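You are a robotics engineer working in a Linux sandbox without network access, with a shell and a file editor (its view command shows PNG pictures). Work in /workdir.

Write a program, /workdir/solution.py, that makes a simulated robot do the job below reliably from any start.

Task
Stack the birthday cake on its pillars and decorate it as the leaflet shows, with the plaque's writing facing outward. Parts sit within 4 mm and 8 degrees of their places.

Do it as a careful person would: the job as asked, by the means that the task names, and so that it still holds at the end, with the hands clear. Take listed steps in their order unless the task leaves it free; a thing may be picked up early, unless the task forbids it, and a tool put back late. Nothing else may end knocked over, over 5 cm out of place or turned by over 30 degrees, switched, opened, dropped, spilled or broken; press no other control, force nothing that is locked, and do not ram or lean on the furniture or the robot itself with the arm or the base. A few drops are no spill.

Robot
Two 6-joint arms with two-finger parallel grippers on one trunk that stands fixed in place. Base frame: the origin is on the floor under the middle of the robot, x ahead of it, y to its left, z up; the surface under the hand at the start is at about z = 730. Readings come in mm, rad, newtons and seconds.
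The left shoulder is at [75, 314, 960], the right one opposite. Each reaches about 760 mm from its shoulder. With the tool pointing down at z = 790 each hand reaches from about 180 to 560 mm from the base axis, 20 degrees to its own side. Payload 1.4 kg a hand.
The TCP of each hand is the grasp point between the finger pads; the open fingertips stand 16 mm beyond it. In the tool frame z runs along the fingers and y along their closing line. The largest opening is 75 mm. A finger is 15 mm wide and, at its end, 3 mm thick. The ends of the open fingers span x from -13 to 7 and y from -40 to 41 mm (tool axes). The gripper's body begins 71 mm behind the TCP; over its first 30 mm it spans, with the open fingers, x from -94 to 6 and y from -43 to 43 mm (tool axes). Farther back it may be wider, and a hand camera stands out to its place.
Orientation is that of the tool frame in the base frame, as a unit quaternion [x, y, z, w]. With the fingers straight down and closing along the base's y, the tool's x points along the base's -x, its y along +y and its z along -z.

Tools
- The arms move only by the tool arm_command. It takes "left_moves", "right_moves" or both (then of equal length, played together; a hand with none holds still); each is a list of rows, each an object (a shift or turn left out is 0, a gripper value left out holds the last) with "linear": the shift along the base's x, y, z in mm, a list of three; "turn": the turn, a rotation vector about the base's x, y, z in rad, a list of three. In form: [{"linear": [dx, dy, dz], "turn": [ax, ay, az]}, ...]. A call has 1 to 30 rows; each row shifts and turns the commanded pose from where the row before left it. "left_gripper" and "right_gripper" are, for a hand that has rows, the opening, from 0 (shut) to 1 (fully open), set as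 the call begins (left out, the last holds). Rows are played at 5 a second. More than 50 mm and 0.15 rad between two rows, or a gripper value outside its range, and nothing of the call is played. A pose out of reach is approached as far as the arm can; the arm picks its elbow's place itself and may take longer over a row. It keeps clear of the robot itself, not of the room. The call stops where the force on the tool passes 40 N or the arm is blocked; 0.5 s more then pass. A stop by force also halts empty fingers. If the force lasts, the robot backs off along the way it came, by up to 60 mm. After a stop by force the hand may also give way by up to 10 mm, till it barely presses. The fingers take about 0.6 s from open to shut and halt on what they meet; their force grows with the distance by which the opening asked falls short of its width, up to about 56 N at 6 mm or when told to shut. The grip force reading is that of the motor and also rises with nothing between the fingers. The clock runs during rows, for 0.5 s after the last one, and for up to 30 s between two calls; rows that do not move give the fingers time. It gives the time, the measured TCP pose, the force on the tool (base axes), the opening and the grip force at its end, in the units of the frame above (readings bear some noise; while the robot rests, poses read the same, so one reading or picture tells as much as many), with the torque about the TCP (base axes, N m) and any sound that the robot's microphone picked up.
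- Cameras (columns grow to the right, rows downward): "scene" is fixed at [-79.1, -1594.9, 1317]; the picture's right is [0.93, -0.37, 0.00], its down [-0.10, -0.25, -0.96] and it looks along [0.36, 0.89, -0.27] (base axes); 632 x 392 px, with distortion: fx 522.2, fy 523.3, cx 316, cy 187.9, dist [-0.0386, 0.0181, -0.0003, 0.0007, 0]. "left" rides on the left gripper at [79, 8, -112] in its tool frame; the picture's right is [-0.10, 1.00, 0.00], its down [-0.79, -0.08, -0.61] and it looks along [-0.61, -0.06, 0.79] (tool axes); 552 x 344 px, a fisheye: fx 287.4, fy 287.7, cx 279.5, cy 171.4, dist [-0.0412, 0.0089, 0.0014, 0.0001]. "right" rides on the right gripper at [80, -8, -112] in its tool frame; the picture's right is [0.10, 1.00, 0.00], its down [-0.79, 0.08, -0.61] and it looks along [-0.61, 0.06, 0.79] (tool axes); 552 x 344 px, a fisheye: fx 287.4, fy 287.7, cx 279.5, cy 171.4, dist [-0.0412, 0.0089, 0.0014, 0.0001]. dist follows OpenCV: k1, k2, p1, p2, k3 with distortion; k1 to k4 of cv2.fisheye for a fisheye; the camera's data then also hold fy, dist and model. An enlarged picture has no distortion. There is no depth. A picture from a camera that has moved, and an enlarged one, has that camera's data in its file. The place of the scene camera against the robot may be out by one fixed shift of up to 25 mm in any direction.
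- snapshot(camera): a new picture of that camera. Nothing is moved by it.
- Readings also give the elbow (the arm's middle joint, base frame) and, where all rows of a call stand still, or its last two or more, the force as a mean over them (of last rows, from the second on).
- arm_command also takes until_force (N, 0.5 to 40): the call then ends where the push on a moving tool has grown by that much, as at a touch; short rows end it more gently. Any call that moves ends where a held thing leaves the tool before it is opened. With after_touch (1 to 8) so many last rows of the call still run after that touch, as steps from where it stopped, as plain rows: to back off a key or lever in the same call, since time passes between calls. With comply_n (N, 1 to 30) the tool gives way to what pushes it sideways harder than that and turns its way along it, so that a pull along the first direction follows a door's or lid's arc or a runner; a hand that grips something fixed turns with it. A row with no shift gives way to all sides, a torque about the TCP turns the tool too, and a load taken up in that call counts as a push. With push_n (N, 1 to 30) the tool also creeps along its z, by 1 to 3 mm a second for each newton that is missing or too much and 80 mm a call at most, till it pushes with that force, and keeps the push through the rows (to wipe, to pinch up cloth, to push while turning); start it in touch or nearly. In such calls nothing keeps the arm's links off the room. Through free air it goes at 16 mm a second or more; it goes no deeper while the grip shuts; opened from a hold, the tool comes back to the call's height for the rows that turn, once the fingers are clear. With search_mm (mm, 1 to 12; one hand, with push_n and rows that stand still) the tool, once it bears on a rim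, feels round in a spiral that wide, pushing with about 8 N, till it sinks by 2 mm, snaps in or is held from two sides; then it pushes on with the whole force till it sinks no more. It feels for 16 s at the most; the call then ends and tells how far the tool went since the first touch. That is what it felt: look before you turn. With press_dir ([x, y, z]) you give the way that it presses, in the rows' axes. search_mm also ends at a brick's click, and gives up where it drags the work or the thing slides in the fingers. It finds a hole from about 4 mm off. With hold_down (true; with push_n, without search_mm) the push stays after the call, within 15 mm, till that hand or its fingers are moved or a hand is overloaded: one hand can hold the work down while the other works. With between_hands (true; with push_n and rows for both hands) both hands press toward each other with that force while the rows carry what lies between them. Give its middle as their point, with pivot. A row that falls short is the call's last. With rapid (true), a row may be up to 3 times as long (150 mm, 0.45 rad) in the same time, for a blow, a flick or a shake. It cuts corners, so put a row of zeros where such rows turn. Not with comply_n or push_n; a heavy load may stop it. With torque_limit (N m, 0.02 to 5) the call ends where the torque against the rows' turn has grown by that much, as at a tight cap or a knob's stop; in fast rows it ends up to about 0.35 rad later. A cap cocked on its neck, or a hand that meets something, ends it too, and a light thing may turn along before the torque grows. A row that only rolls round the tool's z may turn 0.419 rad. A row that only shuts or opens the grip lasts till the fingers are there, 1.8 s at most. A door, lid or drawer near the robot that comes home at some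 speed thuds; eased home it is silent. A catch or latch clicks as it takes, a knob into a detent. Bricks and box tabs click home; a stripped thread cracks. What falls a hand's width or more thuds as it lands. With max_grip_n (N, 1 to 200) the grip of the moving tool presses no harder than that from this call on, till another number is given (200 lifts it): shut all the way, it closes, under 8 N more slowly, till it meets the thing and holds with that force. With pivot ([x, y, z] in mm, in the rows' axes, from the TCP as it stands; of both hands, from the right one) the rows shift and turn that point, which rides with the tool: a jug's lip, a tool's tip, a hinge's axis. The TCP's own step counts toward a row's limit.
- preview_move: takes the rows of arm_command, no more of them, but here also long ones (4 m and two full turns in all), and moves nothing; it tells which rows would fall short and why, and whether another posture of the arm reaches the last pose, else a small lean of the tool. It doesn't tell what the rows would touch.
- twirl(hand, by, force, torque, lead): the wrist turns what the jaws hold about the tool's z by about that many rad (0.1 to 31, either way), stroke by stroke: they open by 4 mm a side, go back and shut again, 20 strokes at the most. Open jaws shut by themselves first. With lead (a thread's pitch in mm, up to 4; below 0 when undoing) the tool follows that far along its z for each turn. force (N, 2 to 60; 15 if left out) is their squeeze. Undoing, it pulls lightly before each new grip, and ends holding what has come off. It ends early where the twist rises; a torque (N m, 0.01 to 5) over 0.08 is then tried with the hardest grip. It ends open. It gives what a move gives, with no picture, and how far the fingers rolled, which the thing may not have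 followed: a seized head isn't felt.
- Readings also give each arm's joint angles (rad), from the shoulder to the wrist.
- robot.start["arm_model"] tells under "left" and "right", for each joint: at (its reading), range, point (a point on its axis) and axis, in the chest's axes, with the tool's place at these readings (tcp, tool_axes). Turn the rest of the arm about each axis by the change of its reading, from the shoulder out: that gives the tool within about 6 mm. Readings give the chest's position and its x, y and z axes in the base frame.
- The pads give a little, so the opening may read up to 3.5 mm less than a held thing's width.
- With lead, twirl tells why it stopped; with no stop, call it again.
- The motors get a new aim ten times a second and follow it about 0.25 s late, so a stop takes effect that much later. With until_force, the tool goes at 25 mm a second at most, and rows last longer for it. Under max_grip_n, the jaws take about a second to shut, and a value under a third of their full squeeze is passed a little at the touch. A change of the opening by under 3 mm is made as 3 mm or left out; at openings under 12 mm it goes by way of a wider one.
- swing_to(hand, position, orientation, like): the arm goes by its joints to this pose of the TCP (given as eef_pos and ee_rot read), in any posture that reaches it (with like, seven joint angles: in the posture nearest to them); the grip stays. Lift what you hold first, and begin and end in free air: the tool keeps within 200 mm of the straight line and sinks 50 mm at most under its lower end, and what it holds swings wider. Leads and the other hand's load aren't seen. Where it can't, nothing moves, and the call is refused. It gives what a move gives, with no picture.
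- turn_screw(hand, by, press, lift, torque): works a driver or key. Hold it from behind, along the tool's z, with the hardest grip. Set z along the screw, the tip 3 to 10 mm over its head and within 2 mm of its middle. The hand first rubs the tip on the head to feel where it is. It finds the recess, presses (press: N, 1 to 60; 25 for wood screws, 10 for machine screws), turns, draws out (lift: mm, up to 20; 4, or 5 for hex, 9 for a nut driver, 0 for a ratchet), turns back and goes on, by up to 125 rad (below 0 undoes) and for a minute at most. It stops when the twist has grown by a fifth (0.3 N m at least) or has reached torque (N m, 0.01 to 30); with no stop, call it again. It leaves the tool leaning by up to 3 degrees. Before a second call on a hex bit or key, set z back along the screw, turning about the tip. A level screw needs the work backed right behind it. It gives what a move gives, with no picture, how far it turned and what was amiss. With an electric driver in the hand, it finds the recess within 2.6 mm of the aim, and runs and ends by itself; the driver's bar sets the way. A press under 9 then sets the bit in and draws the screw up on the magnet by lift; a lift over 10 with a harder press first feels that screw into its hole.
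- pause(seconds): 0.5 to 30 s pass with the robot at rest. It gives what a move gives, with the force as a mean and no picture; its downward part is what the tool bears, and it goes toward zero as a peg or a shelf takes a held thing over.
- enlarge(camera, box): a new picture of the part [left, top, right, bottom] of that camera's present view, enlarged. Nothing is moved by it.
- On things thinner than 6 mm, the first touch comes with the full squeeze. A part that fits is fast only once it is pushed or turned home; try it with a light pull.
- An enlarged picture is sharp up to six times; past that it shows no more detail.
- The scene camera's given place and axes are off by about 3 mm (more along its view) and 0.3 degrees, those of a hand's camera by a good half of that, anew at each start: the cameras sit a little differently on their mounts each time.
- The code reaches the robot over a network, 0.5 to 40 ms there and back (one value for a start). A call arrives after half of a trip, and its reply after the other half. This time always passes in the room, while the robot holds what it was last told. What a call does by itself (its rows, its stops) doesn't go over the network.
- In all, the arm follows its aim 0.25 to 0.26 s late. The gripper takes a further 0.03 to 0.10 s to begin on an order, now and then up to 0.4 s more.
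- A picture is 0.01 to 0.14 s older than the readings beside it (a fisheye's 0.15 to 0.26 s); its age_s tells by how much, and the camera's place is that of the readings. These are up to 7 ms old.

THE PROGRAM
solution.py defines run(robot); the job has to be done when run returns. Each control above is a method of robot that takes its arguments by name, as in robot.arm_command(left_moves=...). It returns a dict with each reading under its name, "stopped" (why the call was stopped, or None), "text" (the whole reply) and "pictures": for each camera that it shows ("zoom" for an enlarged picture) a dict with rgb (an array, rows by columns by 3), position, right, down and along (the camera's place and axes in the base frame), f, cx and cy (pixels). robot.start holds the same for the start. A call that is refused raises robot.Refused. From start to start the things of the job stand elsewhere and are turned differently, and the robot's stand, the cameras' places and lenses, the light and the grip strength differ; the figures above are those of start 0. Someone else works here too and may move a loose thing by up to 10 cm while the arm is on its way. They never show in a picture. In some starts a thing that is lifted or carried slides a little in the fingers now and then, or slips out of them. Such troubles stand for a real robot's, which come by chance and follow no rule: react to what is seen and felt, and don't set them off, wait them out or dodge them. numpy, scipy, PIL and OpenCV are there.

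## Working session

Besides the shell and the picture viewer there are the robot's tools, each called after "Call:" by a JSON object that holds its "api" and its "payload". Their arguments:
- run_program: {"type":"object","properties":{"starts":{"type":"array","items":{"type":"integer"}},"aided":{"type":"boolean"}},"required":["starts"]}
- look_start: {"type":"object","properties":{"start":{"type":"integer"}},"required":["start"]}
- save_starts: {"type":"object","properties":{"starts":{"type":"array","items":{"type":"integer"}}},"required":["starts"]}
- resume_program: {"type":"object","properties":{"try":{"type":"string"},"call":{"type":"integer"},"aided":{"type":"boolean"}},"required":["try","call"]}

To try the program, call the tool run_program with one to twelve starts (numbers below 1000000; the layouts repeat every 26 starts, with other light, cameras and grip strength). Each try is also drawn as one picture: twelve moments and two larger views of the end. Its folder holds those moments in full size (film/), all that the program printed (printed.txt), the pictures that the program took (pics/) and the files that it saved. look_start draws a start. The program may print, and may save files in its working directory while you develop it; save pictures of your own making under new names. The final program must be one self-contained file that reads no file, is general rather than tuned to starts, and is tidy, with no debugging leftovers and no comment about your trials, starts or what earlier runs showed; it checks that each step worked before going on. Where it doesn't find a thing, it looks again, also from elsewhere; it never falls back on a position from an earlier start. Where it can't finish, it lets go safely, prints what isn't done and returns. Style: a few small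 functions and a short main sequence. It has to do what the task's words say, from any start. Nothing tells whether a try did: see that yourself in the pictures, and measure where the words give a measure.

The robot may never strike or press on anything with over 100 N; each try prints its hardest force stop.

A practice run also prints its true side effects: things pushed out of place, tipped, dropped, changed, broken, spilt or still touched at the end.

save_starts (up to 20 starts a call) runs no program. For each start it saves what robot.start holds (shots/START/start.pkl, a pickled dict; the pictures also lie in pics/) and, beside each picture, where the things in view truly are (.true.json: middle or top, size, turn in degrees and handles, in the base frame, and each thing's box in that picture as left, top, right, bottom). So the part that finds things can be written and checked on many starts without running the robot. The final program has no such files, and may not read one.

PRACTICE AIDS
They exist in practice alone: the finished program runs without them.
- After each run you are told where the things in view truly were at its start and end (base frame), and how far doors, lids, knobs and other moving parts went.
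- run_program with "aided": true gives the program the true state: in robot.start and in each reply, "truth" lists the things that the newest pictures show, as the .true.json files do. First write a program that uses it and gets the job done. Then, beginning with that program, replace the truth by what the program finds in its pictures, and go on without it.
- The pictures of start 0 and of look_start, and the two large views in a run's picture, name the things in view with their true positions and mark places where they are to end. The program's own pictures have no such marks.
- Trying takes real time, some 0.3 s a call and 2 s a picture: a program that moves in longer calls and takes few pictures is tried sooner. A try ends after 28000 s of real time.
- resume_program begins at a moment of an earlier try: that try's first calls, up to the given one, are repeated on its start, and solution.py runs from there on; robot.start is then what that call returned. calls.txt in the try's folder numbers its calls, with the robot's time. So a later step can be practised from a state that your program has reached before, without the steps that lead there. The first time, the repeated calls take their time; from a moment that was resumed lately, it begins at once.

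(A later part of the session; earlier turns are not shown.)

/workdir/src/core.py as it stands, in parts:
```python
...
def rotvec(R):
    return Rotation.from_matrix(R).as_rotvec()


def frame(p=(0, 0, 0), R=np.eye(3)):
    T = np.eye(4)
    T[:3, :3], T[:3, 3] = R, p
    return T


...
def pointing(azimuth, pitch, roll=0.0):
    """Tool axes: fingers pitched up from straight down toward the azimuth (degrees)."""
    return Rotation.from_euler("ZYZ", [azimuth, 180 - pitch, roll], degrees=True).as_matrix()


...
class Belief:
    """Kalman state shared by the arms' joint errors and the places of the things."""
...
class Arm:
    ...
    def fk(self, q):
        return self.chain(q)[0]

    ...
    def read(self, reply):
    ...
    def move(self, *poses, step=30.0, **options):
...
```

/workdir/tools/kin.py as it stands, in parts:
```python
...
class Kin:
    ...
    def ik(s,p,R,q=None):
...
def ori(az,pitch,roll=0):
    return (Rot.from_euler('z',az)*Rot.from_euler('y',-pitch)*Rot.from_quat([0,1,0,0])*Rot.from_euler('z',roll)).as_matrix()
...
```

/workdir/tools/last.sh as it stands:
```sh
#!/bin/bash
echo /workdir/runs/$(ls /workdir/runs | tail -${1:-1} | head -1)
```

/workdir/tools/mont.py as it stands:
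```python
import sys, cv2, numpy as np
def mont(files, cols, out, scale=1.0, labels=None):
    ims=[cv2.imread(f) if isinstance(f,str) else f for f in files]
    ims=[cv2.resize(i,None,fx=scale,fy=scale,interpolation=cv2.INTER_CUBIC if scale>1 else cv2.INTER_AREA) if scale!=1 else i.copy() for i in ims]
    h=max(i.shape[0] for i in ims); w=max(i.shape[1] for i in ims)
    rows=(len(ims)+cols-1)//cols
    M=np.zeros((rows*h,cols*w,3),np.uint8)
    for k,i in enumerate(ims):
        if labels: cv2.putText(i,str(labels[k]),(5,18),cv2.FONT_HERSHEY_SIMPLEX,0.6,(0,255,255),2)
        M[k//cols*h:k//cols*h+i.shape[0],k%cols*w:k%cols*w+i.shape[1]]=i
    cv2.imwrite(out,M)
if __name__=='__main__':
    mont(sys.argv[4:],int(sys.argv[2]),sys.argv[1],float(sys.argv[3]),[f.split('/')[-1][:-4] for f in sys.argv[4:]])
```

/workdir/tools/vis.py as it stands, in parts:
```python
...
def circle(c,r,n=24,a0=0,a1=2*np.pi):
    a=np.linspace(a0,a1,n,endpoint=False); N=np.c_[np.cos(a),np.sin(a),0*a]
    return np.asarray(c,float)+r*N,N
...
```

Call:
{"api": "run_program", "payload": {"starts": [4], "aided": true}}

```text
start 4: the program ran to its end; ended at 836 s after 762 calls; force stops 0; side effects: none; picture: runs/010_start4/film.png
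truly, at the start (base frame, mm): large cake tier middle [604.0, -46.0, 775.0], turned -89.0 degrees; small cake tier middle [551.0, -301.0, 807.0], turned -90.0 degrees; pink sugar rose middle [410.0, 340.0, 760.0], turned -72.0 degrees; yellow sugar rose middle [425.0, 290.0, 760.0], turned -72.0 degrees; pink sugar rose middle [441.0, 241.0, 760.0], turned -72.0 degrees; yellow sugar rose middle [457.0, 191.0, 760.0], turned -72.0 degrees; yellow sugar rose middle [473.0, 142.0, 760.0], turned -72.0 degrees; pink sugar rose middle [458.0, 356.0, 760.0], turned -72.0 degrees; yellow sugar rose middle [474.0, 306.0, 760.0], turned -72.0 degrees; pink sugar rose middle [490.0, 257.0, 760.0], turned -72.0 degrees; gold crown middle [506.0, 207.0, 765.0], turned -72.0 degrees; blue candle middle [522.0, 158.0, 782.0], turned -72.0 degrees; blue candle middle [507.0, 371.0, 782.0], turned -72.0 degrees; blue candle middle [523.0, 322.0, 782.0], turned -72.0 degrees; blue candle middle [539.0, 272.0, 782.0], turned -72.0 degrees; blue candle middle [554.0, 223.0, 782.0], turned -72.0 degrees
truly, at the end (base frame, mm): large cake tier middle [604.0, -46.0, 775.0], turned -89.0 degrees; small cake tier middle [551.0, -301.0, 807.0], turned -90.0 degrees; pink sugar rose middle [410.0, 340.0, 760.0], turned -72.0 degrees; yellow sugar rose middle [425.0, 290.0, 760.0], turned -72.0 degrees; pink sugar rose middle [441.0, 241.0, 760.0], turned -72.0 degrees; yellow sugar rose middle [457.0, 191.0, 760.0], turned -72.0 degrees; yellow sugar rose middle [473.0, 142.0, 760.0], turned -72.0 degrees; pink sugar rose middle [458.0, 356.0, 760.0], turned -72.0 degrees; yellow sugar rose middle [474.0, 306.0, 760.0], turned -72.0 degrees; pink sugar rose middle [490.0, 257.0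, 760.0], turned -72.0 degrees; gold crown middle [506.0, 207.0, 765.0], turned -72.0 degrees; blue candle middle [522.0, 158.0, 782.0], turned -72.0 degrees; blue candle middle [507.0, 371.0, 782.0], turned -72.0 degrees; blue candle middle [523.0, 322.0, 782.0], turned -72.0 degrees; blue candle middle [539.0, 272.0, 782.0], turned -72.0 degrees; blue candle middle [554.0, 223.0, 782.0], turned -72.0 degrees
  17.   12.8  17. ]]
tang 3 7 3.69 | tang 6 7 4.78 | tang 5 7 1.44 | tang 4 7 2.72 | tang 3 4 0.27 | tang 2 7 0.67 | tang 0 7 0.73 | tang -2 7 0.99 | tang -1 7 1.36 | tang 0 7 1.36 | tang 1 7 0.93 | tang 2 7 1.32 | 
rad 3 7 0.88 | rad 6 4 0.35 | rad 5 7 0.67 | rad 4 7 2.95 | rad 3 7 1.19 | rad 2 7 2.55 | rad 0 7 0.3 | rad -2 7 2.29 | rad -1 7 6.01 | rad 0 7 2.83 | rad 1 7 4.87 | rad 2 7 1.11 | 
up 3 7 2.18 | up 6 7 3.37 | up 5 7 0.54 | up 4 7 3.08 | up 3 7 2.38 | up 2 7 0.77 | up 0 7 1.12 | up -2 7 1.53 | up -1 7 0.83 | up 0 7 2.12 | up 1 7 1.27 | up 2 7 3.0 | 
[[3.0, -0.8, 5.6], [-1.1, -0.7, -2.6], [0.7, 0.7, 0.0], [-0.2, 1.0, -1.4], [0.5, -0.0, -2.8], [1.1, -0.6, 0.2], [1.4, 1.2, 4.6], [1.0, -0.2, 3.0]]
[[1.6, 1.4, 3.4], [1.5, -1.3, -0.1], [-1.1, 0.3, -2.2], [-0.3, 1.1, -2.5], [1.3, -0.1, 0.3], [-2.4, -0.9, -4.5], [0.5, 0.6, 1.3], [-0.8, -1.1, -0.8]]
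[[0.7, 0.9, 2.2], [0.9, -0.5, -0.9], [-0.9, 0.5, -0.1], [-1.8, 0.7, -3.8], [0.2, -1.0, -1.7], [-0.7, 0.8, -2.4], [0.3, -0.8, 1.5], [-0.6, -0.8, 1.6]]
[[2.6, 1.0, 3.5], [-1.4, -1.7, -1.9], [-1.0, 1.0, -1.4], [-0.6, -1.5, -3.8], [0.4, 1.0, -0.1], [0.0, -0.9, -1.5], [0.1, 1.3, 0.2], [0.7, -1.0, 2.3]]
move err (np.float64(1.2969352629211952), np.float64(0.003331450126896954)) (5, np.float64(0.8602411539146976)) [[ -7.8 -22.  -16.6 -17.7 -12.6 -14.2]
 [  7.7  20.4  14.1  14.5  12.9  16.3]]
tang 3 7 1.17 | tang 6 7 3.19 | tang 5 7 0.87 | tang 4 7 1.61 | tang 3 7 0.65 | tang 2 7 1.68 | tang 0 7 1.0 | tang -2 7 3.15 | tang -1 7 1.83 | tang 0 7 2.21 | tang 1 2 0.38 | tang 2 7 1.02 | 
rad 3 7 1.73 | rad 6 7 1.81 | rad 5 7 0.91 | rad 4 7 3.64 | rad 3 7 0.55 | rad 2 7 2.28 | rad 0 7 1.52 | rad -2 7 3.66 | rad -1 7 1.28 | rad 0 7 1.45 | rad 1 7 0.56 | rad 2 7 1.89 | 
up 3 7 0.6 | up 6 7 1.26 | up 5 7 1.12 | up 4 7 1.91 | up 3 7 1.92 | up 2 7 6.33 | up 0 7 2.58 | up -2 7 3.14 | up -1 7 0.45 | up 0 7 1.12 | up 1 7 2.87 | up 2 7 1.23 | 
[[0.4, 0.1, 1.5], [-0.4, 0.1, 0.3], [-0.7, 0.2, -1.5], [0.3, -0.6, -2.4], [0.5, 1.7, -0.5], [0.8, -0.7, 3.5], [-1.3, -0.1, -3.4], [-0.0, -0.4, 0.6]]
[[-0.2, 0.0, 0.8], [0.7, -0.6, 0.6], [-0.3, -0.2, -0.3], [0.3, -0.6, 1.3], [-0.6, 0.8, -2.9], [-0.4, -0.4, -0.2], [0.7, -0.4, 2.7], [-0.6, -0.4, 0.1]]
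[[0.6, -0.5, 2.0], [0.5, -0.3, 1.7], [-0.0, 0.0, -0.2], [-0.1, 0.2, -2.4], [-0.6, -0.4, -0.5], [0.6, -0.0, 0.0], [0.0, 0.4, 0.0], [-0.6, -0.3, -0.5]]
[[2.9, -0.9, 3.5], [-0.2, 0.1, 0.3], [0.7, 0.5, 0.7], [0.1, 0.4, -1.6], [-0.1, -0.2, -0.6], [-0.5, -0.3, -0.9], [0.5, -1.3, 1.4], [-0.3, 1.5, 0.9]]
```

```bash
cd /workdir; L=$(tools/last.sh); head -8 $L/printed.txt; python3 tools/mont.py view/m1.png 3 1 $(ls $L/pics/*.png | grep -v 000_ | head -3)
```

```text
move err (np.float64(1.4900017502999887), np.float64(0.004763911449067472)) (5, np.float64(2.9550915470976364)) [[ -8.3 -22.  -12.6 -18.1 -12.3 -15.9]
 [  9.   21.6  13.7  17.   12.8  17. ]]
tang 3 7 3.69 | tang 6 7 4.78 | tang 5 7 1.44 | tang 4 7 2.72 | tang 3 4 0.27 | tang 2 7 0.67 | tang 0 7 0.73 | tang -2 7 0.99 | tang -1 7 1.36 | tang 0 7 1.36 | tang 1 7 0.93 | tang 2 7 1.32 | 
rad 3 7 0.88 | rad 6 4 0.35 | rad 5 7 0.67 | rad 4 7 2.95 | rad 3 7 1.19 | rad 2 7 2.55 | rad 0 7 0.3 | rad -2 7 2.29 | rad -1 7 6.01 | rad 0 7 2.83 | rad 1 7 4.87 | rad 2 7 1.11 | 
up 3 7 2.18 | up 6 7 3.37 | up 5 7 0.54 | up 4 7 3.08 | up 3 7 2.38 | up 2 7 0.77 | up 0 7 1.12 | up -2 7 1.53 | up -1 7 0.83 | up 0 7 2.12 | up 1 7 1.27 | up 2 7 3.0 | 
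[[3.0, -0.8, 5.6], [-1.1, -0.7, -2.6], [0.7, 0.7, 0.0], [-0.2, 1.0, -1.4], [0.5, -0.0, -2.8], [1.1, -0.6, 0.2], [1.4, 1.2, 4.6], [1.0, -0.2, 3.0]]
[[1.6, 1.4, 3.4], [1.5, -1.3, -0.1], [-1.1, 0.3, -2.2], [-0.3, 1.1, -2.5], [1.3, -0.1, 0.3], [-2.4, -0.9, -4.5], [0.5, 0.6, 1.3], [-0.8, -1.1, -0.8]]
[[0.7, 0.9, 2.2], [0.9, -0.5, -0.9], [-0.9, 0.5, -0.1], [-1.8, 0.7, -3.8], [0.2, -1.0, -1.7], [-0.7, 0.8, -2.4], [0.3, -0.8, 1.5], [-0.6, -0.8, 1.6]]
```

View /workdir/view/m1.png

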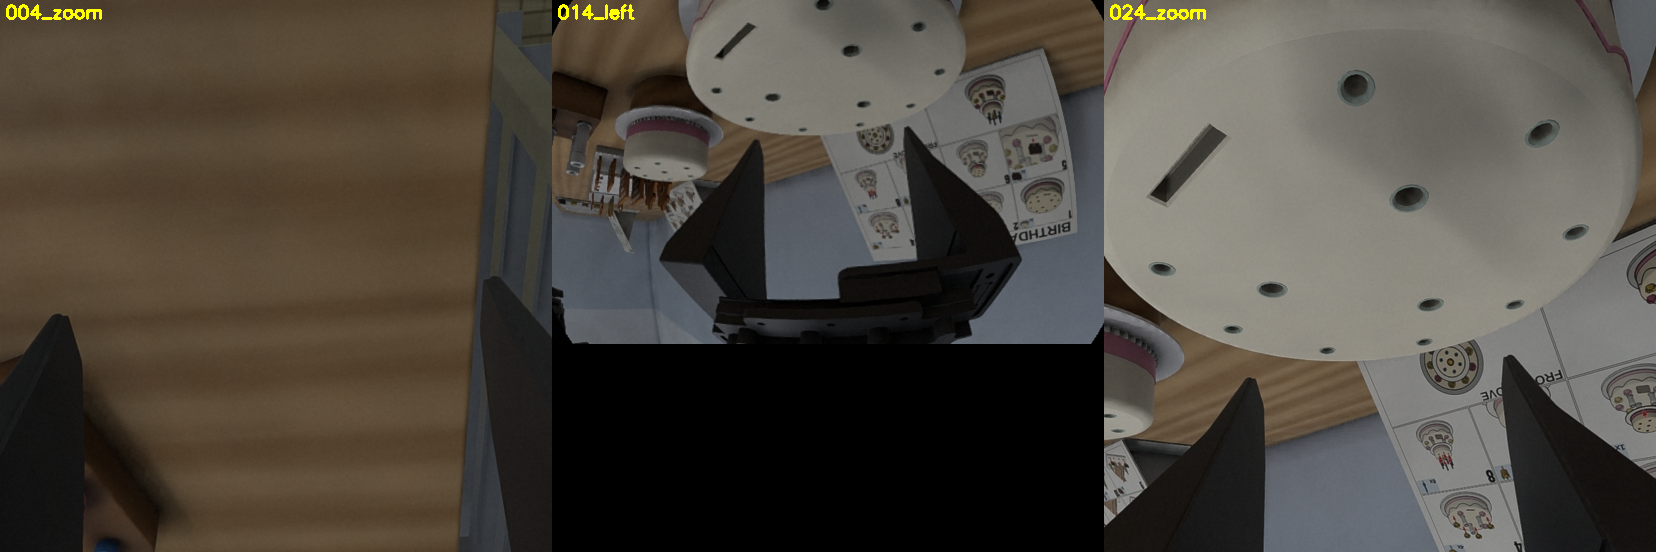

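```bash
cd /workdir; cat > src/exp.py <<'E'
import pickle,time
def run(robot):
    np.set_printoptions(precision=1,suppress=True,linewidth=200)
    B=Belief(); arms={s:Arm(robot,s,B) for s in ('left','right')}; log=[]
    for side,a in arms.items():
        sg=1 if side=='left' else -1
        a.move(frame([540,sg*220,900],pointing(-sg*10,25)))
    base={s:a.q.copy() for s,a in arms.items()}
    t0=time.time()
    def go(offs,tag):
        kw={}
        for s,a in arms.items():
            rows=[]; last=a.fk(a.command)
            for o in offs:
                T=a.fk(base[s]+o/1000); rows.append({'linear':(T[:3,3]-last[:3,3]).tolist(),'turn':rotvec(T[:3,:3]@last[:3,:3].T).tolist()}); last=T
            a.command=base[s]+offs[-1]/1000; kw[s+'_moves']=rows
        r=robot.arm_command(**kw)
        for s,a in arms.items():
            a.read(r); log.append((s,tag,offs[-1],(a.q-base[s])*1000,(np.array(r[s+'_joint angles'])[[0,1,3,4,5,6]]-base[s])*1000,r[s+'_eef_pos'],r[s+'_wrist_force'],r[s+'_moment']))
    S=np.array([1,1,-1,1,1,1.])
    go([S*0,S*-20,S*-40,S*-60],'pre'); go([S*-40,S*-20],'pre')
    for rep,st in ((0,2),(1,4)):
        for o in np.arange(-20,70,st): go([S*o],f'up{rep}')
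        for o in np.arange(70,-60,-st): go([S*o],f'dn{rep}')
        go([S*-40,S*-20],'pre')
    print('time',time.time()-t0)
    for o in np.arange(-20,70,12): go([S*(o-12+k) for k in range(2,13,2)],'slow')
    for o in (60,40,60,38,62,36,64,34,66,32,68,30): go([S*o],'flip')
    pickle.dump(log,open('log.pkl','wb'))
    print('time',time.time()-t0)
E
cat src/core.py src/exp.py > solution.py
```

```text
(no output)
```

Call:
{"api": "run_program", "payload": {"starts": [4,9]}}

```text
start 4: the program ran to its end; ended at 160 s after 194 calls; force stops 0; side effects: none; picture: runs/011_start4/film.png
truly, at the start (base frame, mm): large cake tier middle [604.0, -46.0, 775.0], turned -89.0 degrees; small cake tier middle [551.0, -301.0, 807.0], turned -90.0 degrees; pink sugar rose middle [410.0, 340.0, 760.0], turned -72.0 degrees; yellow sugar rose middle [425.0, 290.0, 760.0], turned -72.0 degrees; pink sugar rose middle [441.0, 241.0, 760.0], turned -72.0 degrees; yellow sugar rose middle [457.0, 191.0, 760.0], turned -72.0 degrees; yellow sugar rose middle [473.0, 142.0, 760.0], turned -72.0 degrees; pink sugar rose middle [458.0, 356.0, 760.0], turned -72.0 degrees; yellow sugar rose middle [474.0, 306.0, 760.0], turned -72.0 degrees; pink sugar rose middle [490.0, 257.0, 760.0], turned -72.0 degrees; gold crown middle [506.0, 207.0, 765.0], turned -72.0 degrees; blue candle middle [522.0, 158.0, 782.0], turned -72.0 degrees; blue candle middle [507.0, 371.0, 782.0], turned -72.0 degrees; blue candle middle [523.0, 322.0, 782.0], turned -72.0 degrees; blue candle middle [539.0, 272.0, 782.0], turned -72.0 degrees; blue candle middle [554.0, 223.0, 782.0], turned -72.0 degrees
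truly, at the end (base frame, mm): large cake tier middle [604.0, -46.0, 775.0], turned -89.0 degrees; small cake tier middle [551.0, -301.0, 807.0], turned -90.0 degrees; pink sugar rose middle [410.0, 340.0, 760.0], turned -72.0 degrees; yellow sugar rose middle [425.0, 290.0, 760.0], turned -72.0 degrees; pink sugar rose middle [441.0, 241.0, 760.0], turned -72.0 degrees; yellow sugar rose middle [457.0, 191.0, 760.0], turned -72.0 degrees; yellow sugar rose middle [473.0, 142.0, 760.0], turned -72.0 degrees; pink sugar rose middle [458.0, 356.0, 760.0], turned -72.0 degrees; pink sugar rose middle [490.0, 257.0, 760.0], turned -72.0 degrees; gold crown middle [506.0, 207.0, 765.0], turned -72.0 degrees; blue candle middle [522.0, 158.0, 782.0], turned -72.0 degrees; blue candle middle [507.0, 371.0, 782.0], turned -72.0 degrees; blue candle middle [523.0, 322.0, 782.0], turned -72.0 degrees; blue candle middle [539.0, 272.0, 782.0], turned -72.0 degrees; blue candle middle [554.0, 223.0, 782.0], turned -72.0 degrees; blue candle middle [570.0, 173.0, 782.0], turned -72.0 degrees
time 119.29424977302551
time 136.5211579799652

start 9: the program ran to its end; ended at 160 s after 194 calls; force stops 0; side effects: none; picture: runs/011_start9/film.png
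truly, at the start (base frame, mm): large cake tier middle [591.0, -44.0, 775.0], turned -88.0 degrees; small cake tier middle [535.0, -290.0, 807.0], turned -90.0 degrees; pink sugar rose middle [496.0, 382.0, 760.0], turned -108.0 degrees; yellow sugar rose middle [480.0, 333.0, 760.0], turned -108.0 degrees; pink sugar rose middle [464.0, 283.0, 760.0], turned -108.0 degrees; yellow sugar rose middle [447.0, 234.0, 760.0], turned -108.0 degrees; yellow sugar rose middle [431.0, 185.0, 760.0], turned -108.0 degrees; pink sugar rose middle [545.0, 366.0, 760.0], turned -108.0 degrees; yellow sugar rose middle [528.0, 317.0, 760.0], turned -108.0 degrees; pink sugar rose middle [512.0, 267.0, 760.0], turned -108.0 degrees; gold crown middle [496.0, 218.0, 765.0], turned -108.0 degrees; blue candle middle [480.0, 169.0, 782.0], turned -108.0 degrees; blue candle middle [593.0, 350.0, 782.0], turned -108.0 degrees; blue candle middle [577.0, 301.0, 782.0], turned -108.0 degrees; blue candle middle [561.0, 251.0, 782.0], turned -108.0 degrees; blue candle middle [544.0, 202.0, 782.0], turned -108.0 degrees
truly, at the end (base frame, mm): large cake tier middle [591.0, -44.0, 775.0], turned -88.0 degrees; small cake tier middle [535.0, -290.0, 807.0], turned -90.0 degrees; pink sugar rose middle [496.0, 382.0, 760.0], turned -108.0 degrees; yellow sugar rose middle [480.0, 333.0, 760.0], turned -108.0 degrees; yellow sugar rose middle [431.0, 185.0, 760.0], turned -108.0 degrees; pink sugar rose middle [545.0, 366.0, 760.0], turned -108.0 degrees; yellow sugar rose middle [528.0, 317.0, 760.0], turned -108.0 degrees; pink sugar rose middle [512.0, 267.0, 760.0], turned -108.0 degrees; gold crown middle [496.0, 218.0, 765.0], turned -108.0 degrees; blue candle middle [480.0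, 169.0, 782.0], turned -108.0 degrees; blue candle middle [593.0, 350.0, 782.0], turned -108.0 degrees; blue candle middle [577.0, 301.0, 782.0], turned -108.0 degrees; blue candle middle [561.0, 251.0, 782.0], turned -108.0 degrees; blue candle middle [544.0, 202.0, 782.0], turned -108.0 degrees; blue candle middle [528.0, 153.0, 782.0], turned -108.0 degrees; chocolate plaque middle [438.0, -458.0, 792.0], turned -105.0 degrees
time 127.91044592857361
time 146.15238332748413
```

```bash
cd /workdir; python3 -c "import matplotlib; print(matplotlib.__version__)"; cat > tools/plot.py <<'E'
import numpy as np, cv2
COL=[(200,0,0),(0,0,220),(0,150,0),(200,0,200),(0,140,200),(90,90,90),(200,200,0)]
def plot(series,title,w=620,h=300,lines=True):
    im=np.full((h,w,3),255,np.uint8); A=np.vstack([s for s in series if len(s)]); lo,hi=A.min(0),A.max(0); hi=np.maximum(hi,lo+1e-6)
    f=lambda p:(int(40+(p[0]-lo[0])/(hi[0]-lo[0])*(w-50)),int(h-20-(p[1]-lo[1])/(hi[1]-lo[1])*(h-40)))
    for ax in (0,1):
        st=10**np.floor(np.log10((hi[ax]-lo[ax])/2.5)); st*=2 if (hi[ax]-lo[ax])/st>12 else 1
        for v in np.arange(np.ceil(lo[ax]/st)*st,hi[ax],st):
            a,b=(f((v,lo[1])),f((v,hi[1]))) if ax==0 else (f((lo[0],v)),f((hi[0],v)))
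            cv2.line(im,a,b,(225,225,225)); cv2.putText(im,f'{v:g}',(a[0]-10,h-5) if ax==0 else (0,a[1]+4),0,0.35,(0,0,0))
    for s,c in zip(series,COL):
        for i,p in enumerate(s):
            cv2.circle(im,f(p),2,c,-1)
            if i and lines: cv2.line(im,f(s[i-1]),f(p),c,1,cv2.LINE_AA)
    cv2.putText(im,title,(45,14),0,0.5,(0,0,0)); return im
E
python3 - <<'E'
import sys,pickle,numpy as np,glob
sys.path.insert(0,'tools')
from plot import plot; from mont import mont
d=sorted(glob.glob('runs/*'))[-2]
log=pickle.load(open(d+'/log.pkl','rb')); ims=[]
for s in ('left','right'):
  for j in range(6):
    ser=[np.array([[e[3][j],e[2][j]-e[3][j]] for e in log if e[0]==s and e[1] in t]) for t in (('up0','dn0'),('up1','dn1'),('slow',),('flip',))]
    ims.append(plot(ser,f'{s} j{j+1}: lag vs q'))
mont(ims,3,'view/m1.png')
E
```

```text
Traceback (most recent call last):
  File "<string>", line 1, in <module>
    import matplotlib; print(matplotlib.__version__)
    ^^^^^^^^^^^^^^^^^
ModuleNotFoundError: No module named 'matplotlib'
```

View /workdir/view/m1.png

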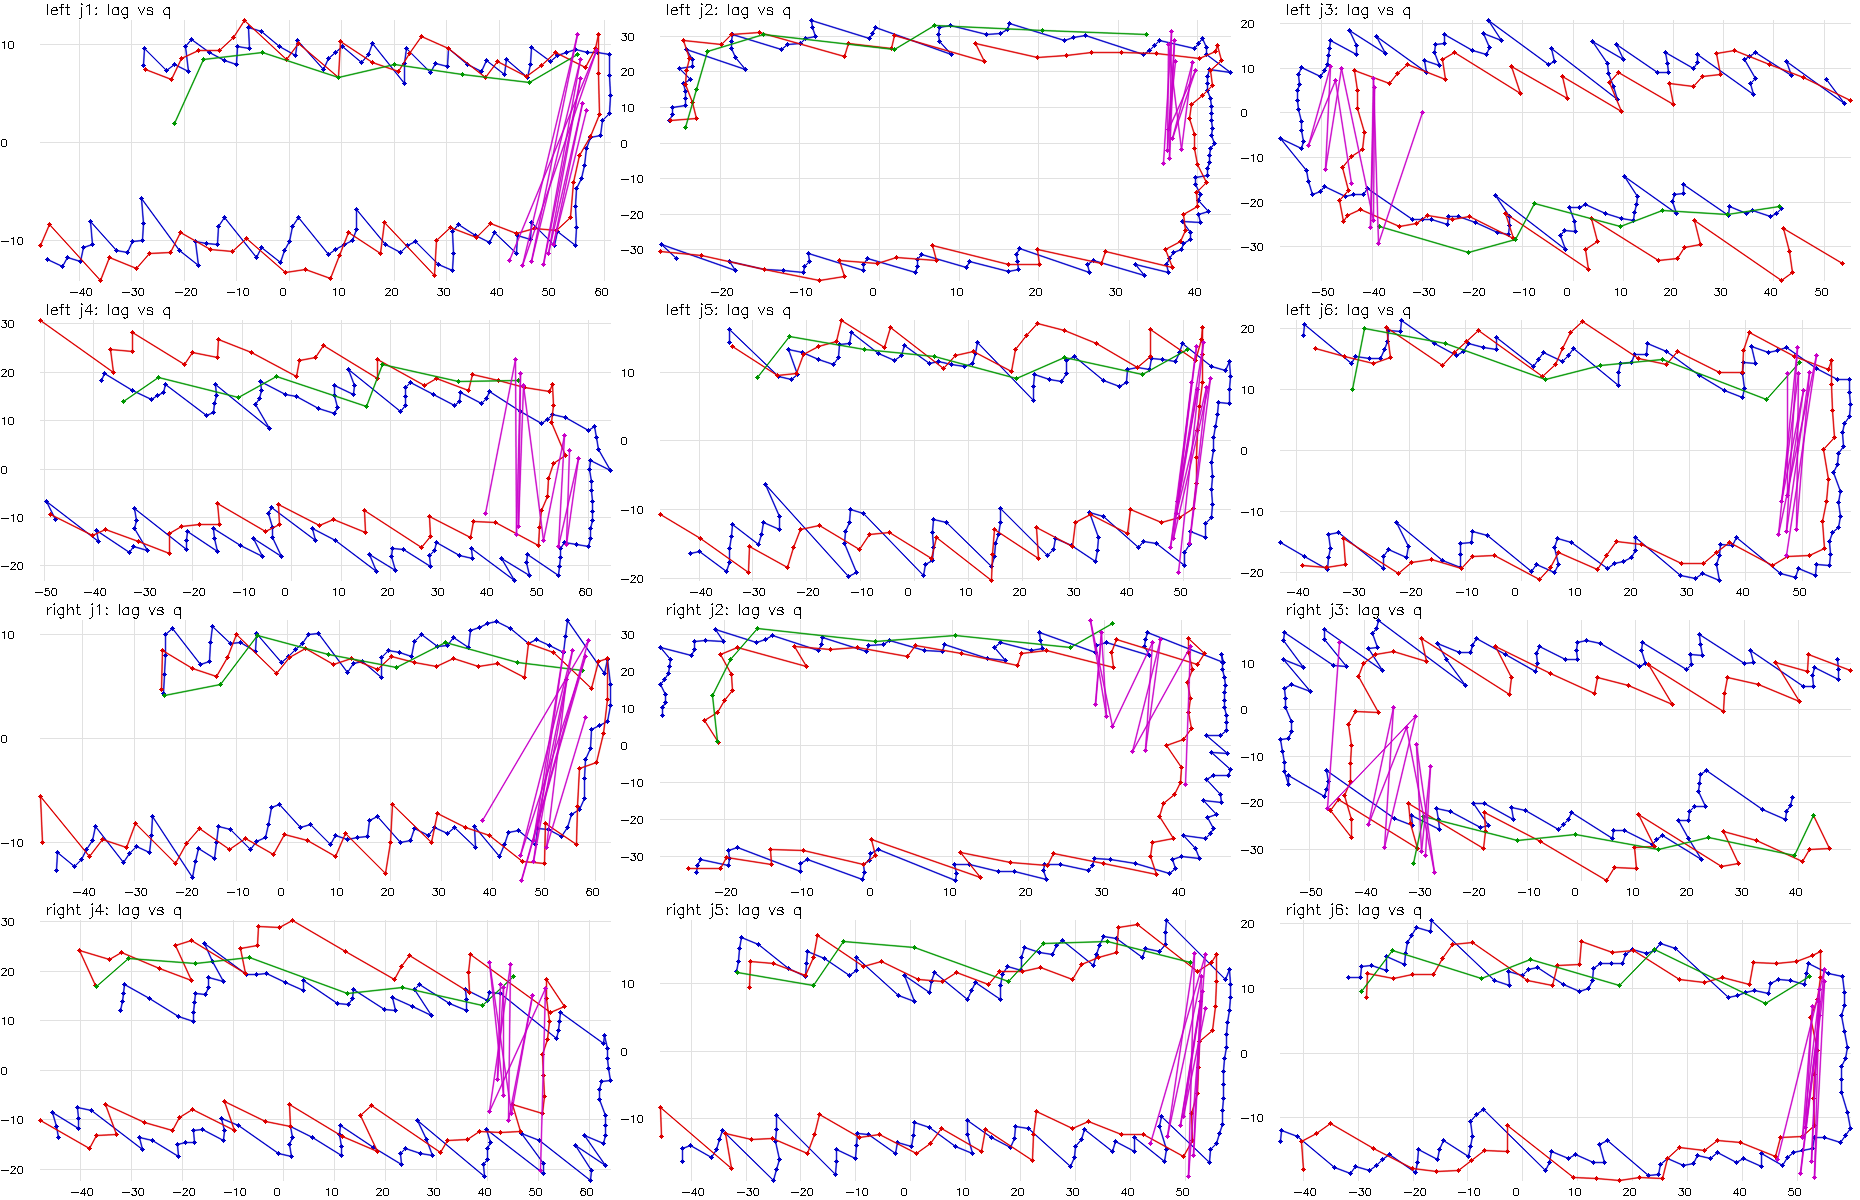

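```bash
cd /workdir; python3 - <<'E'
import sys,pickle,numpy as np,glob
np.set_printoptions(precision=1,suppress=True,linewidth=200)
log=pickle.load(open('runs/011_start4/log.pkl','rb'))
for s,t,a,b in (('left','up0',12,36),('right','dn0',0,45)):
    L=[e for e in log if e[0]==s and e[1]==t][a:b]
    for p,e in zip(L,L[1:]): print(e[2][0],(e[4]-p[4]).round().astype(int),(e[4]-e[3]).round().astype(int),np.subtract(e[5],p[5]),e[6])
E
```

```text
6.0 [4 0 0 0 6 0] [ 1  1 -2  2  2  1] [ 0.  -0.4  0. ] [-3.4, 0.8, -1.0]
8.0 [3 0 0 0 1 0] [ 0  1 -2  2  0  0] [-0.3 -1.2  0.2] [-2.9, 0.7, -0.2]
10.0 [2 0 0 0 0 3] [ 0  1 -2  1 -1  0] [-0.2 -1.3  0.1] [-3.0, 1.2, -1.4]
12.0 [0 0 0 0 0 0] [-1  1 -2  1 -2 -2] [ 0.  -0.2  0. ] [-2.3, 0.5, -0.6]
14.0 [ 7  5 -2  4  7  4] [ 1  0 -1  0  0  2] [-1.1 -1.5 -2.4] [-4.5, 0.5, -1.3]
16.0 [ 0  0 -2  1  0  7] [ 0 -1  0 -1 -1  2] [ 0.2 -0.5  0.5] [-3.3, 0.5, -0.2]
18.0 [ 2  4 -7  7  4  0] [ 1  2 -3  2  0  1] [-0.1 -0.3  0.2] [-3.7, 0.9, -0.6]
20.0 [2 0 0 4 2 0] [ 2  1 -2  3  0  0] [-0.5 -0.2 -0.1] [-3.5, 1.5, -0.6]
22.0 [ 1  0  0 -2  1  2] [-1  0  0  0 -1 -1] [ 0.  -1.7  0. ] [-2.3, 0.9, -0.6]
24.0 [2 0 0 0 0 1] [ 0  0 -1  0 -1 -1] [-0.2 -0.5 -0.1] [-4.1, 1.0, -0.4]
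26.0 [ 2  0 -2  0  0  2] [ 1  0 -3  0 -2  0] [-0.1 -0.4  0. ] [-2.5, 0.7, 0.2]
28.0 [ 5  7 -1  3 11  7] [ 0  0 -2  0 -1 -1] [-1.  -1.4 -2.9] [-4.4, 0.9, -0.8]
30.0 [0 0 0 2 0 2] [ 0  0 -1  1 -1  1] [0.1 0.  0. ] [-4.4, 1.2, -1.3]
32.0 [0 2 0 0 0 0] [-1  1 -2  3 -1  1] [ 0.  -0.2 -0.4] [-3.5, 1.3, -0.3]
34.0 [  5   8 -14   9   5   1] [ 0  0 -2  1  1  0] [ 0.4 -1.9 -0.7] [-3.6, 0.3, -0.6]
36.0 [0 0 0 3 0 0] [-1  1 -5  3 -1 -1] [-0.9  0.  -0.2] [-3.6, 0.8, -0.8]
38.0 [4 0 0 0 2 2] [ 0  1 -5  3  0 -1] [-0.2 -1.   0. ] [-3.5, 1.3, 0.5]
40.0 [0 0 0 0 0 2] [ 0  1 -5  3  0  1] [ 0.  -0.1  0. ] [-1.7, 1.1, 0.1]
42.0 [3 0 0 0 1 2] [ 0  0 -2  2 -1 -1] [ 0.  -1.7  0. ] [-2.5, 0.6, -0.7]
44.0 [ 4  7 -7  7  6  8] [ 1  2 -5  4  0  2] [-0.3 -0.6 -1. ] [-3.5, 1.6, -1.4]
46.0 [0 0 0 0 1 2] [ 0  1 -2  0 -2 -1] [-0.2 -0.1  0. ] [-3.7, 1.3, -0.4]
48.0 [3 0 0 0 2 2] [ 0  0  0 -1 -1 -2] [-0.1 -1.6  0.1] [-3.5, 0.5, -0.2]
50.0 [0 0 0 0 0 2] [-1  0  1 -1 -2  0] [ 0.  -0.2  0. ] [-2.9, 1.0, -0.6]
68.0 [0 0 0 0 0 2] [0 1 0 1 0 1] [0.  0.2 0.1] [-3.8, -0.9, -1.2]
66.0 [0 0 0 0 0 0] [0 1 0 1 0 1] [0. 0. 0.] [-2.4, -1.4, -0.1]
64.0 [ 0  0  0 -2  0  0] [ 1  0  0 -1  0  2] [ 0.1 -0.2  0. ] [-1.6, -0.8, 0.3]
62.0 [-2  0 -2  2  0  0] [ 0  0 -1  1  1  1] [ 0.2 -0.7  0.1] [-3.7, -0.2, -1.1]
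60.0 [-2  0  2 -2 -1 -2] [ 0  0 -1  1  0 -1] [ 0.1 -0.7 -0.4] [0.4, 0.5, -0.1]
58.0 [ 0 -2  1  0  0  0] [ 0 -2  0  1  0 -1] [ 0.  -0.1 -0.1] [-0.3, -0.6, 1.2]
56.0 [-2  2  0  0  0  0] [-1  0  0  1  0  0] [ 0.1 -0.4  0. ] [0.4, -1.1, -0.5]
54.0 [ 0  0 -1  0  0  0] [-1  0  0  0  0  0] [ 0.  -0.1  0.2] [-0.2, -0.2, -0.1]
52.0 [0 0 0 0 0 0] [-1  0  0  0  0  0] [0. 0. 0.] [-0.8, 0.2, 0.1]
50.0 [-1  0  0  0 -2  0] [-1  0  0  0 -2 -1] [ 0.1 -0.4  0. ] [-0.2, 0.0, 0.4]
48.0 [0 0 0 0 0 0] [ 1  1 -1  0 -2 -2] [ 0.  -0.7  0. ] [0.2, 0.4, -0.3]
46.0 [-2  0  0  0  0  0] [-1  3 -5  4 -1 -1] [ 0.1 -0.4  0. ] [-0.5, 0.0, 1.0]
44.0 [-2  0  0  0  0  0] [-1  0  0  0 -1  0] [ 0.3 -0.4  0. ] [-0.9, 0.0, 0.6]
42.0 [-2 -2  1 -5 -2 -3] [-1  0 -3  1 -2  0] [ 0.8 -1.2  0.2] [0.8, 1.2, 0.8]
40.0 [-1  0  0  0  0 -2] [ 0 -2  1 -2 -1  0] [ 0.3 -0.9 -0.2] [2.7, -0.6, 1.1]
38.0 [ 0  0  0  0  0 -2] [ 1 -2  1 -2 -1 -2] [ 0.  -0.2  0. ] [1.5, 1.2, 0.9]
36.0 [-4  0  7 -7 -7  0] [ 0  0 -1  1  1  0] [ 0.1 -0.2 -1.3] [2.5, 0.6, 0.9]
34.0 [-2  0  0 -2 -2 -2] [ 0  1 -3  2 -1  0] [ 0.4 -0.8 -0.1] [2.5, 1.0, 0.2]
32.0 [-1  0  0  0  0 -1] [ 0 -1  1 -2 -2  0] [ 0.1 -0.7  0.1] [2.3, 0.7, -0.3]
30.0 [-2  0  0  2  0 -2] [-1 -1  1  0 -2 -1] [ 0.1 -0.4  0. ] [1.0, 1.0, -0.1]
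28.0 [-4 -1  7 -9 -5 -2] [ 0  0 -3  2 -1  0] [ 0.1 -1.6 -1.6] [3.2, 0.9, -0.3]
26.0 [-1  0  2 -3  0 -2] [-2 -2  1 -2 -1 -2] [ 0.4  0.1 -0.1] [2.3, 1.4, 0.7]
24.0 [-2  0  0  2 -2 -1] [0 0 0 1 0 1] [ 0.1 -1.5  0.1] [2.7, 1.4, -0.7]
22.0 [-2  0  0  0 -1 -4] [ 0 -1  1  1  0 -2] [ 0.3 -0.6 -0.1] [1.7, 0.6, 0.5]
20.0 [-3  0  0  0 -4 -2] [-1 -1  0  2  1 -1] [ 0.1 -0.5  0. ] [2.9, 1.3, -0.5]
18.0 [0 0 0 0 0 0] [1 0 0 2 1 1] [ 0.  -0.6  0.2] [2.2, 0.1, 0.0]
16.0 [ -4  -2  12 -11  -2  -3] [-1  1 -4  4  0  0] [-0.9 -1.4 -2.8] [3.3, 1.7, 0.0]
14.0 [ 0  0  0 -2  0 -2] [ 0 -1 -1  0  1 -1] [ 0.5 -0.3  0.2] [3.6, 1.7, 0.9]
12.0 [-2  0  0  0 -1 -2] [ 0 -1  1 -1  0 -1] [ 0.3 -0.8  0.2] [2.3, -0.2, 0.5]
10.0 [-5 -2  4 -1 -9 -1] [-1 -1  1  0 -1  1] [-0.2 -1.1  0. ] [3.9, -0.2, 0.7]
8.0 [-1  0  0  0 -2 -2] [ 0  0 -1  3 -1  0] [ 0.3 -0.4  0.1] [3.1, 1.2, -0.3]
6.0 [0 0 0 0 0 0] [ 1  0 -2  4 -1  0] [ 0.1 -0.2 -0.3] [2.6, 0.9, 0.1]
4.0 [-2  0  0  0  0 -2] [ 0  1 -2  4  0  0] [ 0.  -0.9  0.2] [3.3, 1.2, -0.1]
2.0 [ -4  -7   8 -11  -5  -9] [-2 -2  0 -2 -1 -2] [ 0.2 -0.6  0.7] [3.7, 0.3, -0.1]
0.0 [-1 -2  2 -3 -2  0] [ 0  0 -3  2  1  0] [ 0.3 -0.4  0.2] [4.5, 0.3, 0.5]
-2.0 [ 0 -1  2  0  0  0] [ 1  1 -2  2  1 -1] [ 0.2 -0.5  0.9] [4.3, 0.6, 1.1]
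-4.0 [-6  0 -2  0 -1 -1] [-1  1 -4  2 -1  0] [ 0.3 -2.1  0.1] [2.2, 1.2, 1.0]
-6.0 [ 0  0  2  0  0 -2] [ 0  1 -2  2  2  1] [ 0.  -0.5  0.1] [4.4, 0.1, -0.3]
-8.0 [-5 -5  7 -7 -7 -4] [ 0  0  0  0  0 -1] [ 0.5 -1.2  0.6] [4.0, 0.4, 0.1]
-10.0 [-2  0  0 -4 -2 -1] [-1  2 -2  1  1  1] [ 0.6 -0.4  0.5] [3.1, 1.3, -0.4]
-12.0 [ 0 -2  0  0  0  0] [ 0  0 -2  0  1  1] [ 0.  -0.2  0.1] [3.3, 1.0, 0.4]
-14.0 [-1  0  0  0  0 -2] [-1  0 -2  1  1  0] [ 0.1 -0.3 -0.2] [3.4, 0.8, 0.0]
-16.0 [ 0 -5  7 -3 -4 -9] [ 1 -1  3 -2  0  2] [-0.1 -0.9  1.4] [3.1, 0.5, 0.0]
-18.0 [-2  0  0 -2  0 -3] [ 0  1  1 -2  0  0] [ 0.1 -0.6  0.3] [3.9, 1.2, 0.6]
```

```bash
cd /workdir; python3 - <<'E'
import sys,pickle,numpy as np,glob
sys.path.insert(0,'tools')
from kin import *
from plot import plot; from mont import mont
np.set_printoptions(precision=2,suppress=True,linewidth=200)
log=pickle.load(open('runs/011_start4/log.pkl','rb')); start=pickle.load(open('shots/4/start.pkl','rb')); ims=[]
for s,sg in (('left',1),):
    k=Kin(start,s); base,_=k.ik(np.array([540,sg*220,900.]),ori(np.radians(-sg*10),np.radians(25)))
    L=[e for e in log if e[0]==s and e[1] in('up0','dn0')]; tau=[];lag=[];Q=[]
    for e in L:
        p,R,P,A=k.fk(base+e[4]/1000,True); J=np.r_[np.cross(A,p-P).T/1000,A.T]
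        tau.append(J.T@np.r_[e[6],e[7]]); lag.append(e[2]-e[4]); Q.append(e[4])
    tau=np.array(tau);lag=np.array(lag);Q=np.array(Q)
    for j in range(6):
        c=np.polyfit(lag[:,j],tau[:,j],1); print(s,j,c*[1000,1],np.std(tau[:,j]-np.polyval(c,lag[:,j]))/abs(c[0]))
        n=np.arange(len(L))
        ims.append(plot([np.c_[n,lag[:,j]],np.c_[n,(tau[:,j]-c[1])/c[0]]],f'j{j+1} lag, torque'))
mont(ims,3,'view/m1.png')
E
```

```text
left 0 [-16.46  -0.01] 13.431776313919162
left 1 [12.26  0.09] 23.382887466132658
left 2 [-54.59  -0.05] 7.215828798870964
left 3 [45.71  0.16] 7.254992679503736
left 4 [3.35 0.  ] 22.410295505025186
left 5 [-3.16 -0.  ] 8.559086171794503
```

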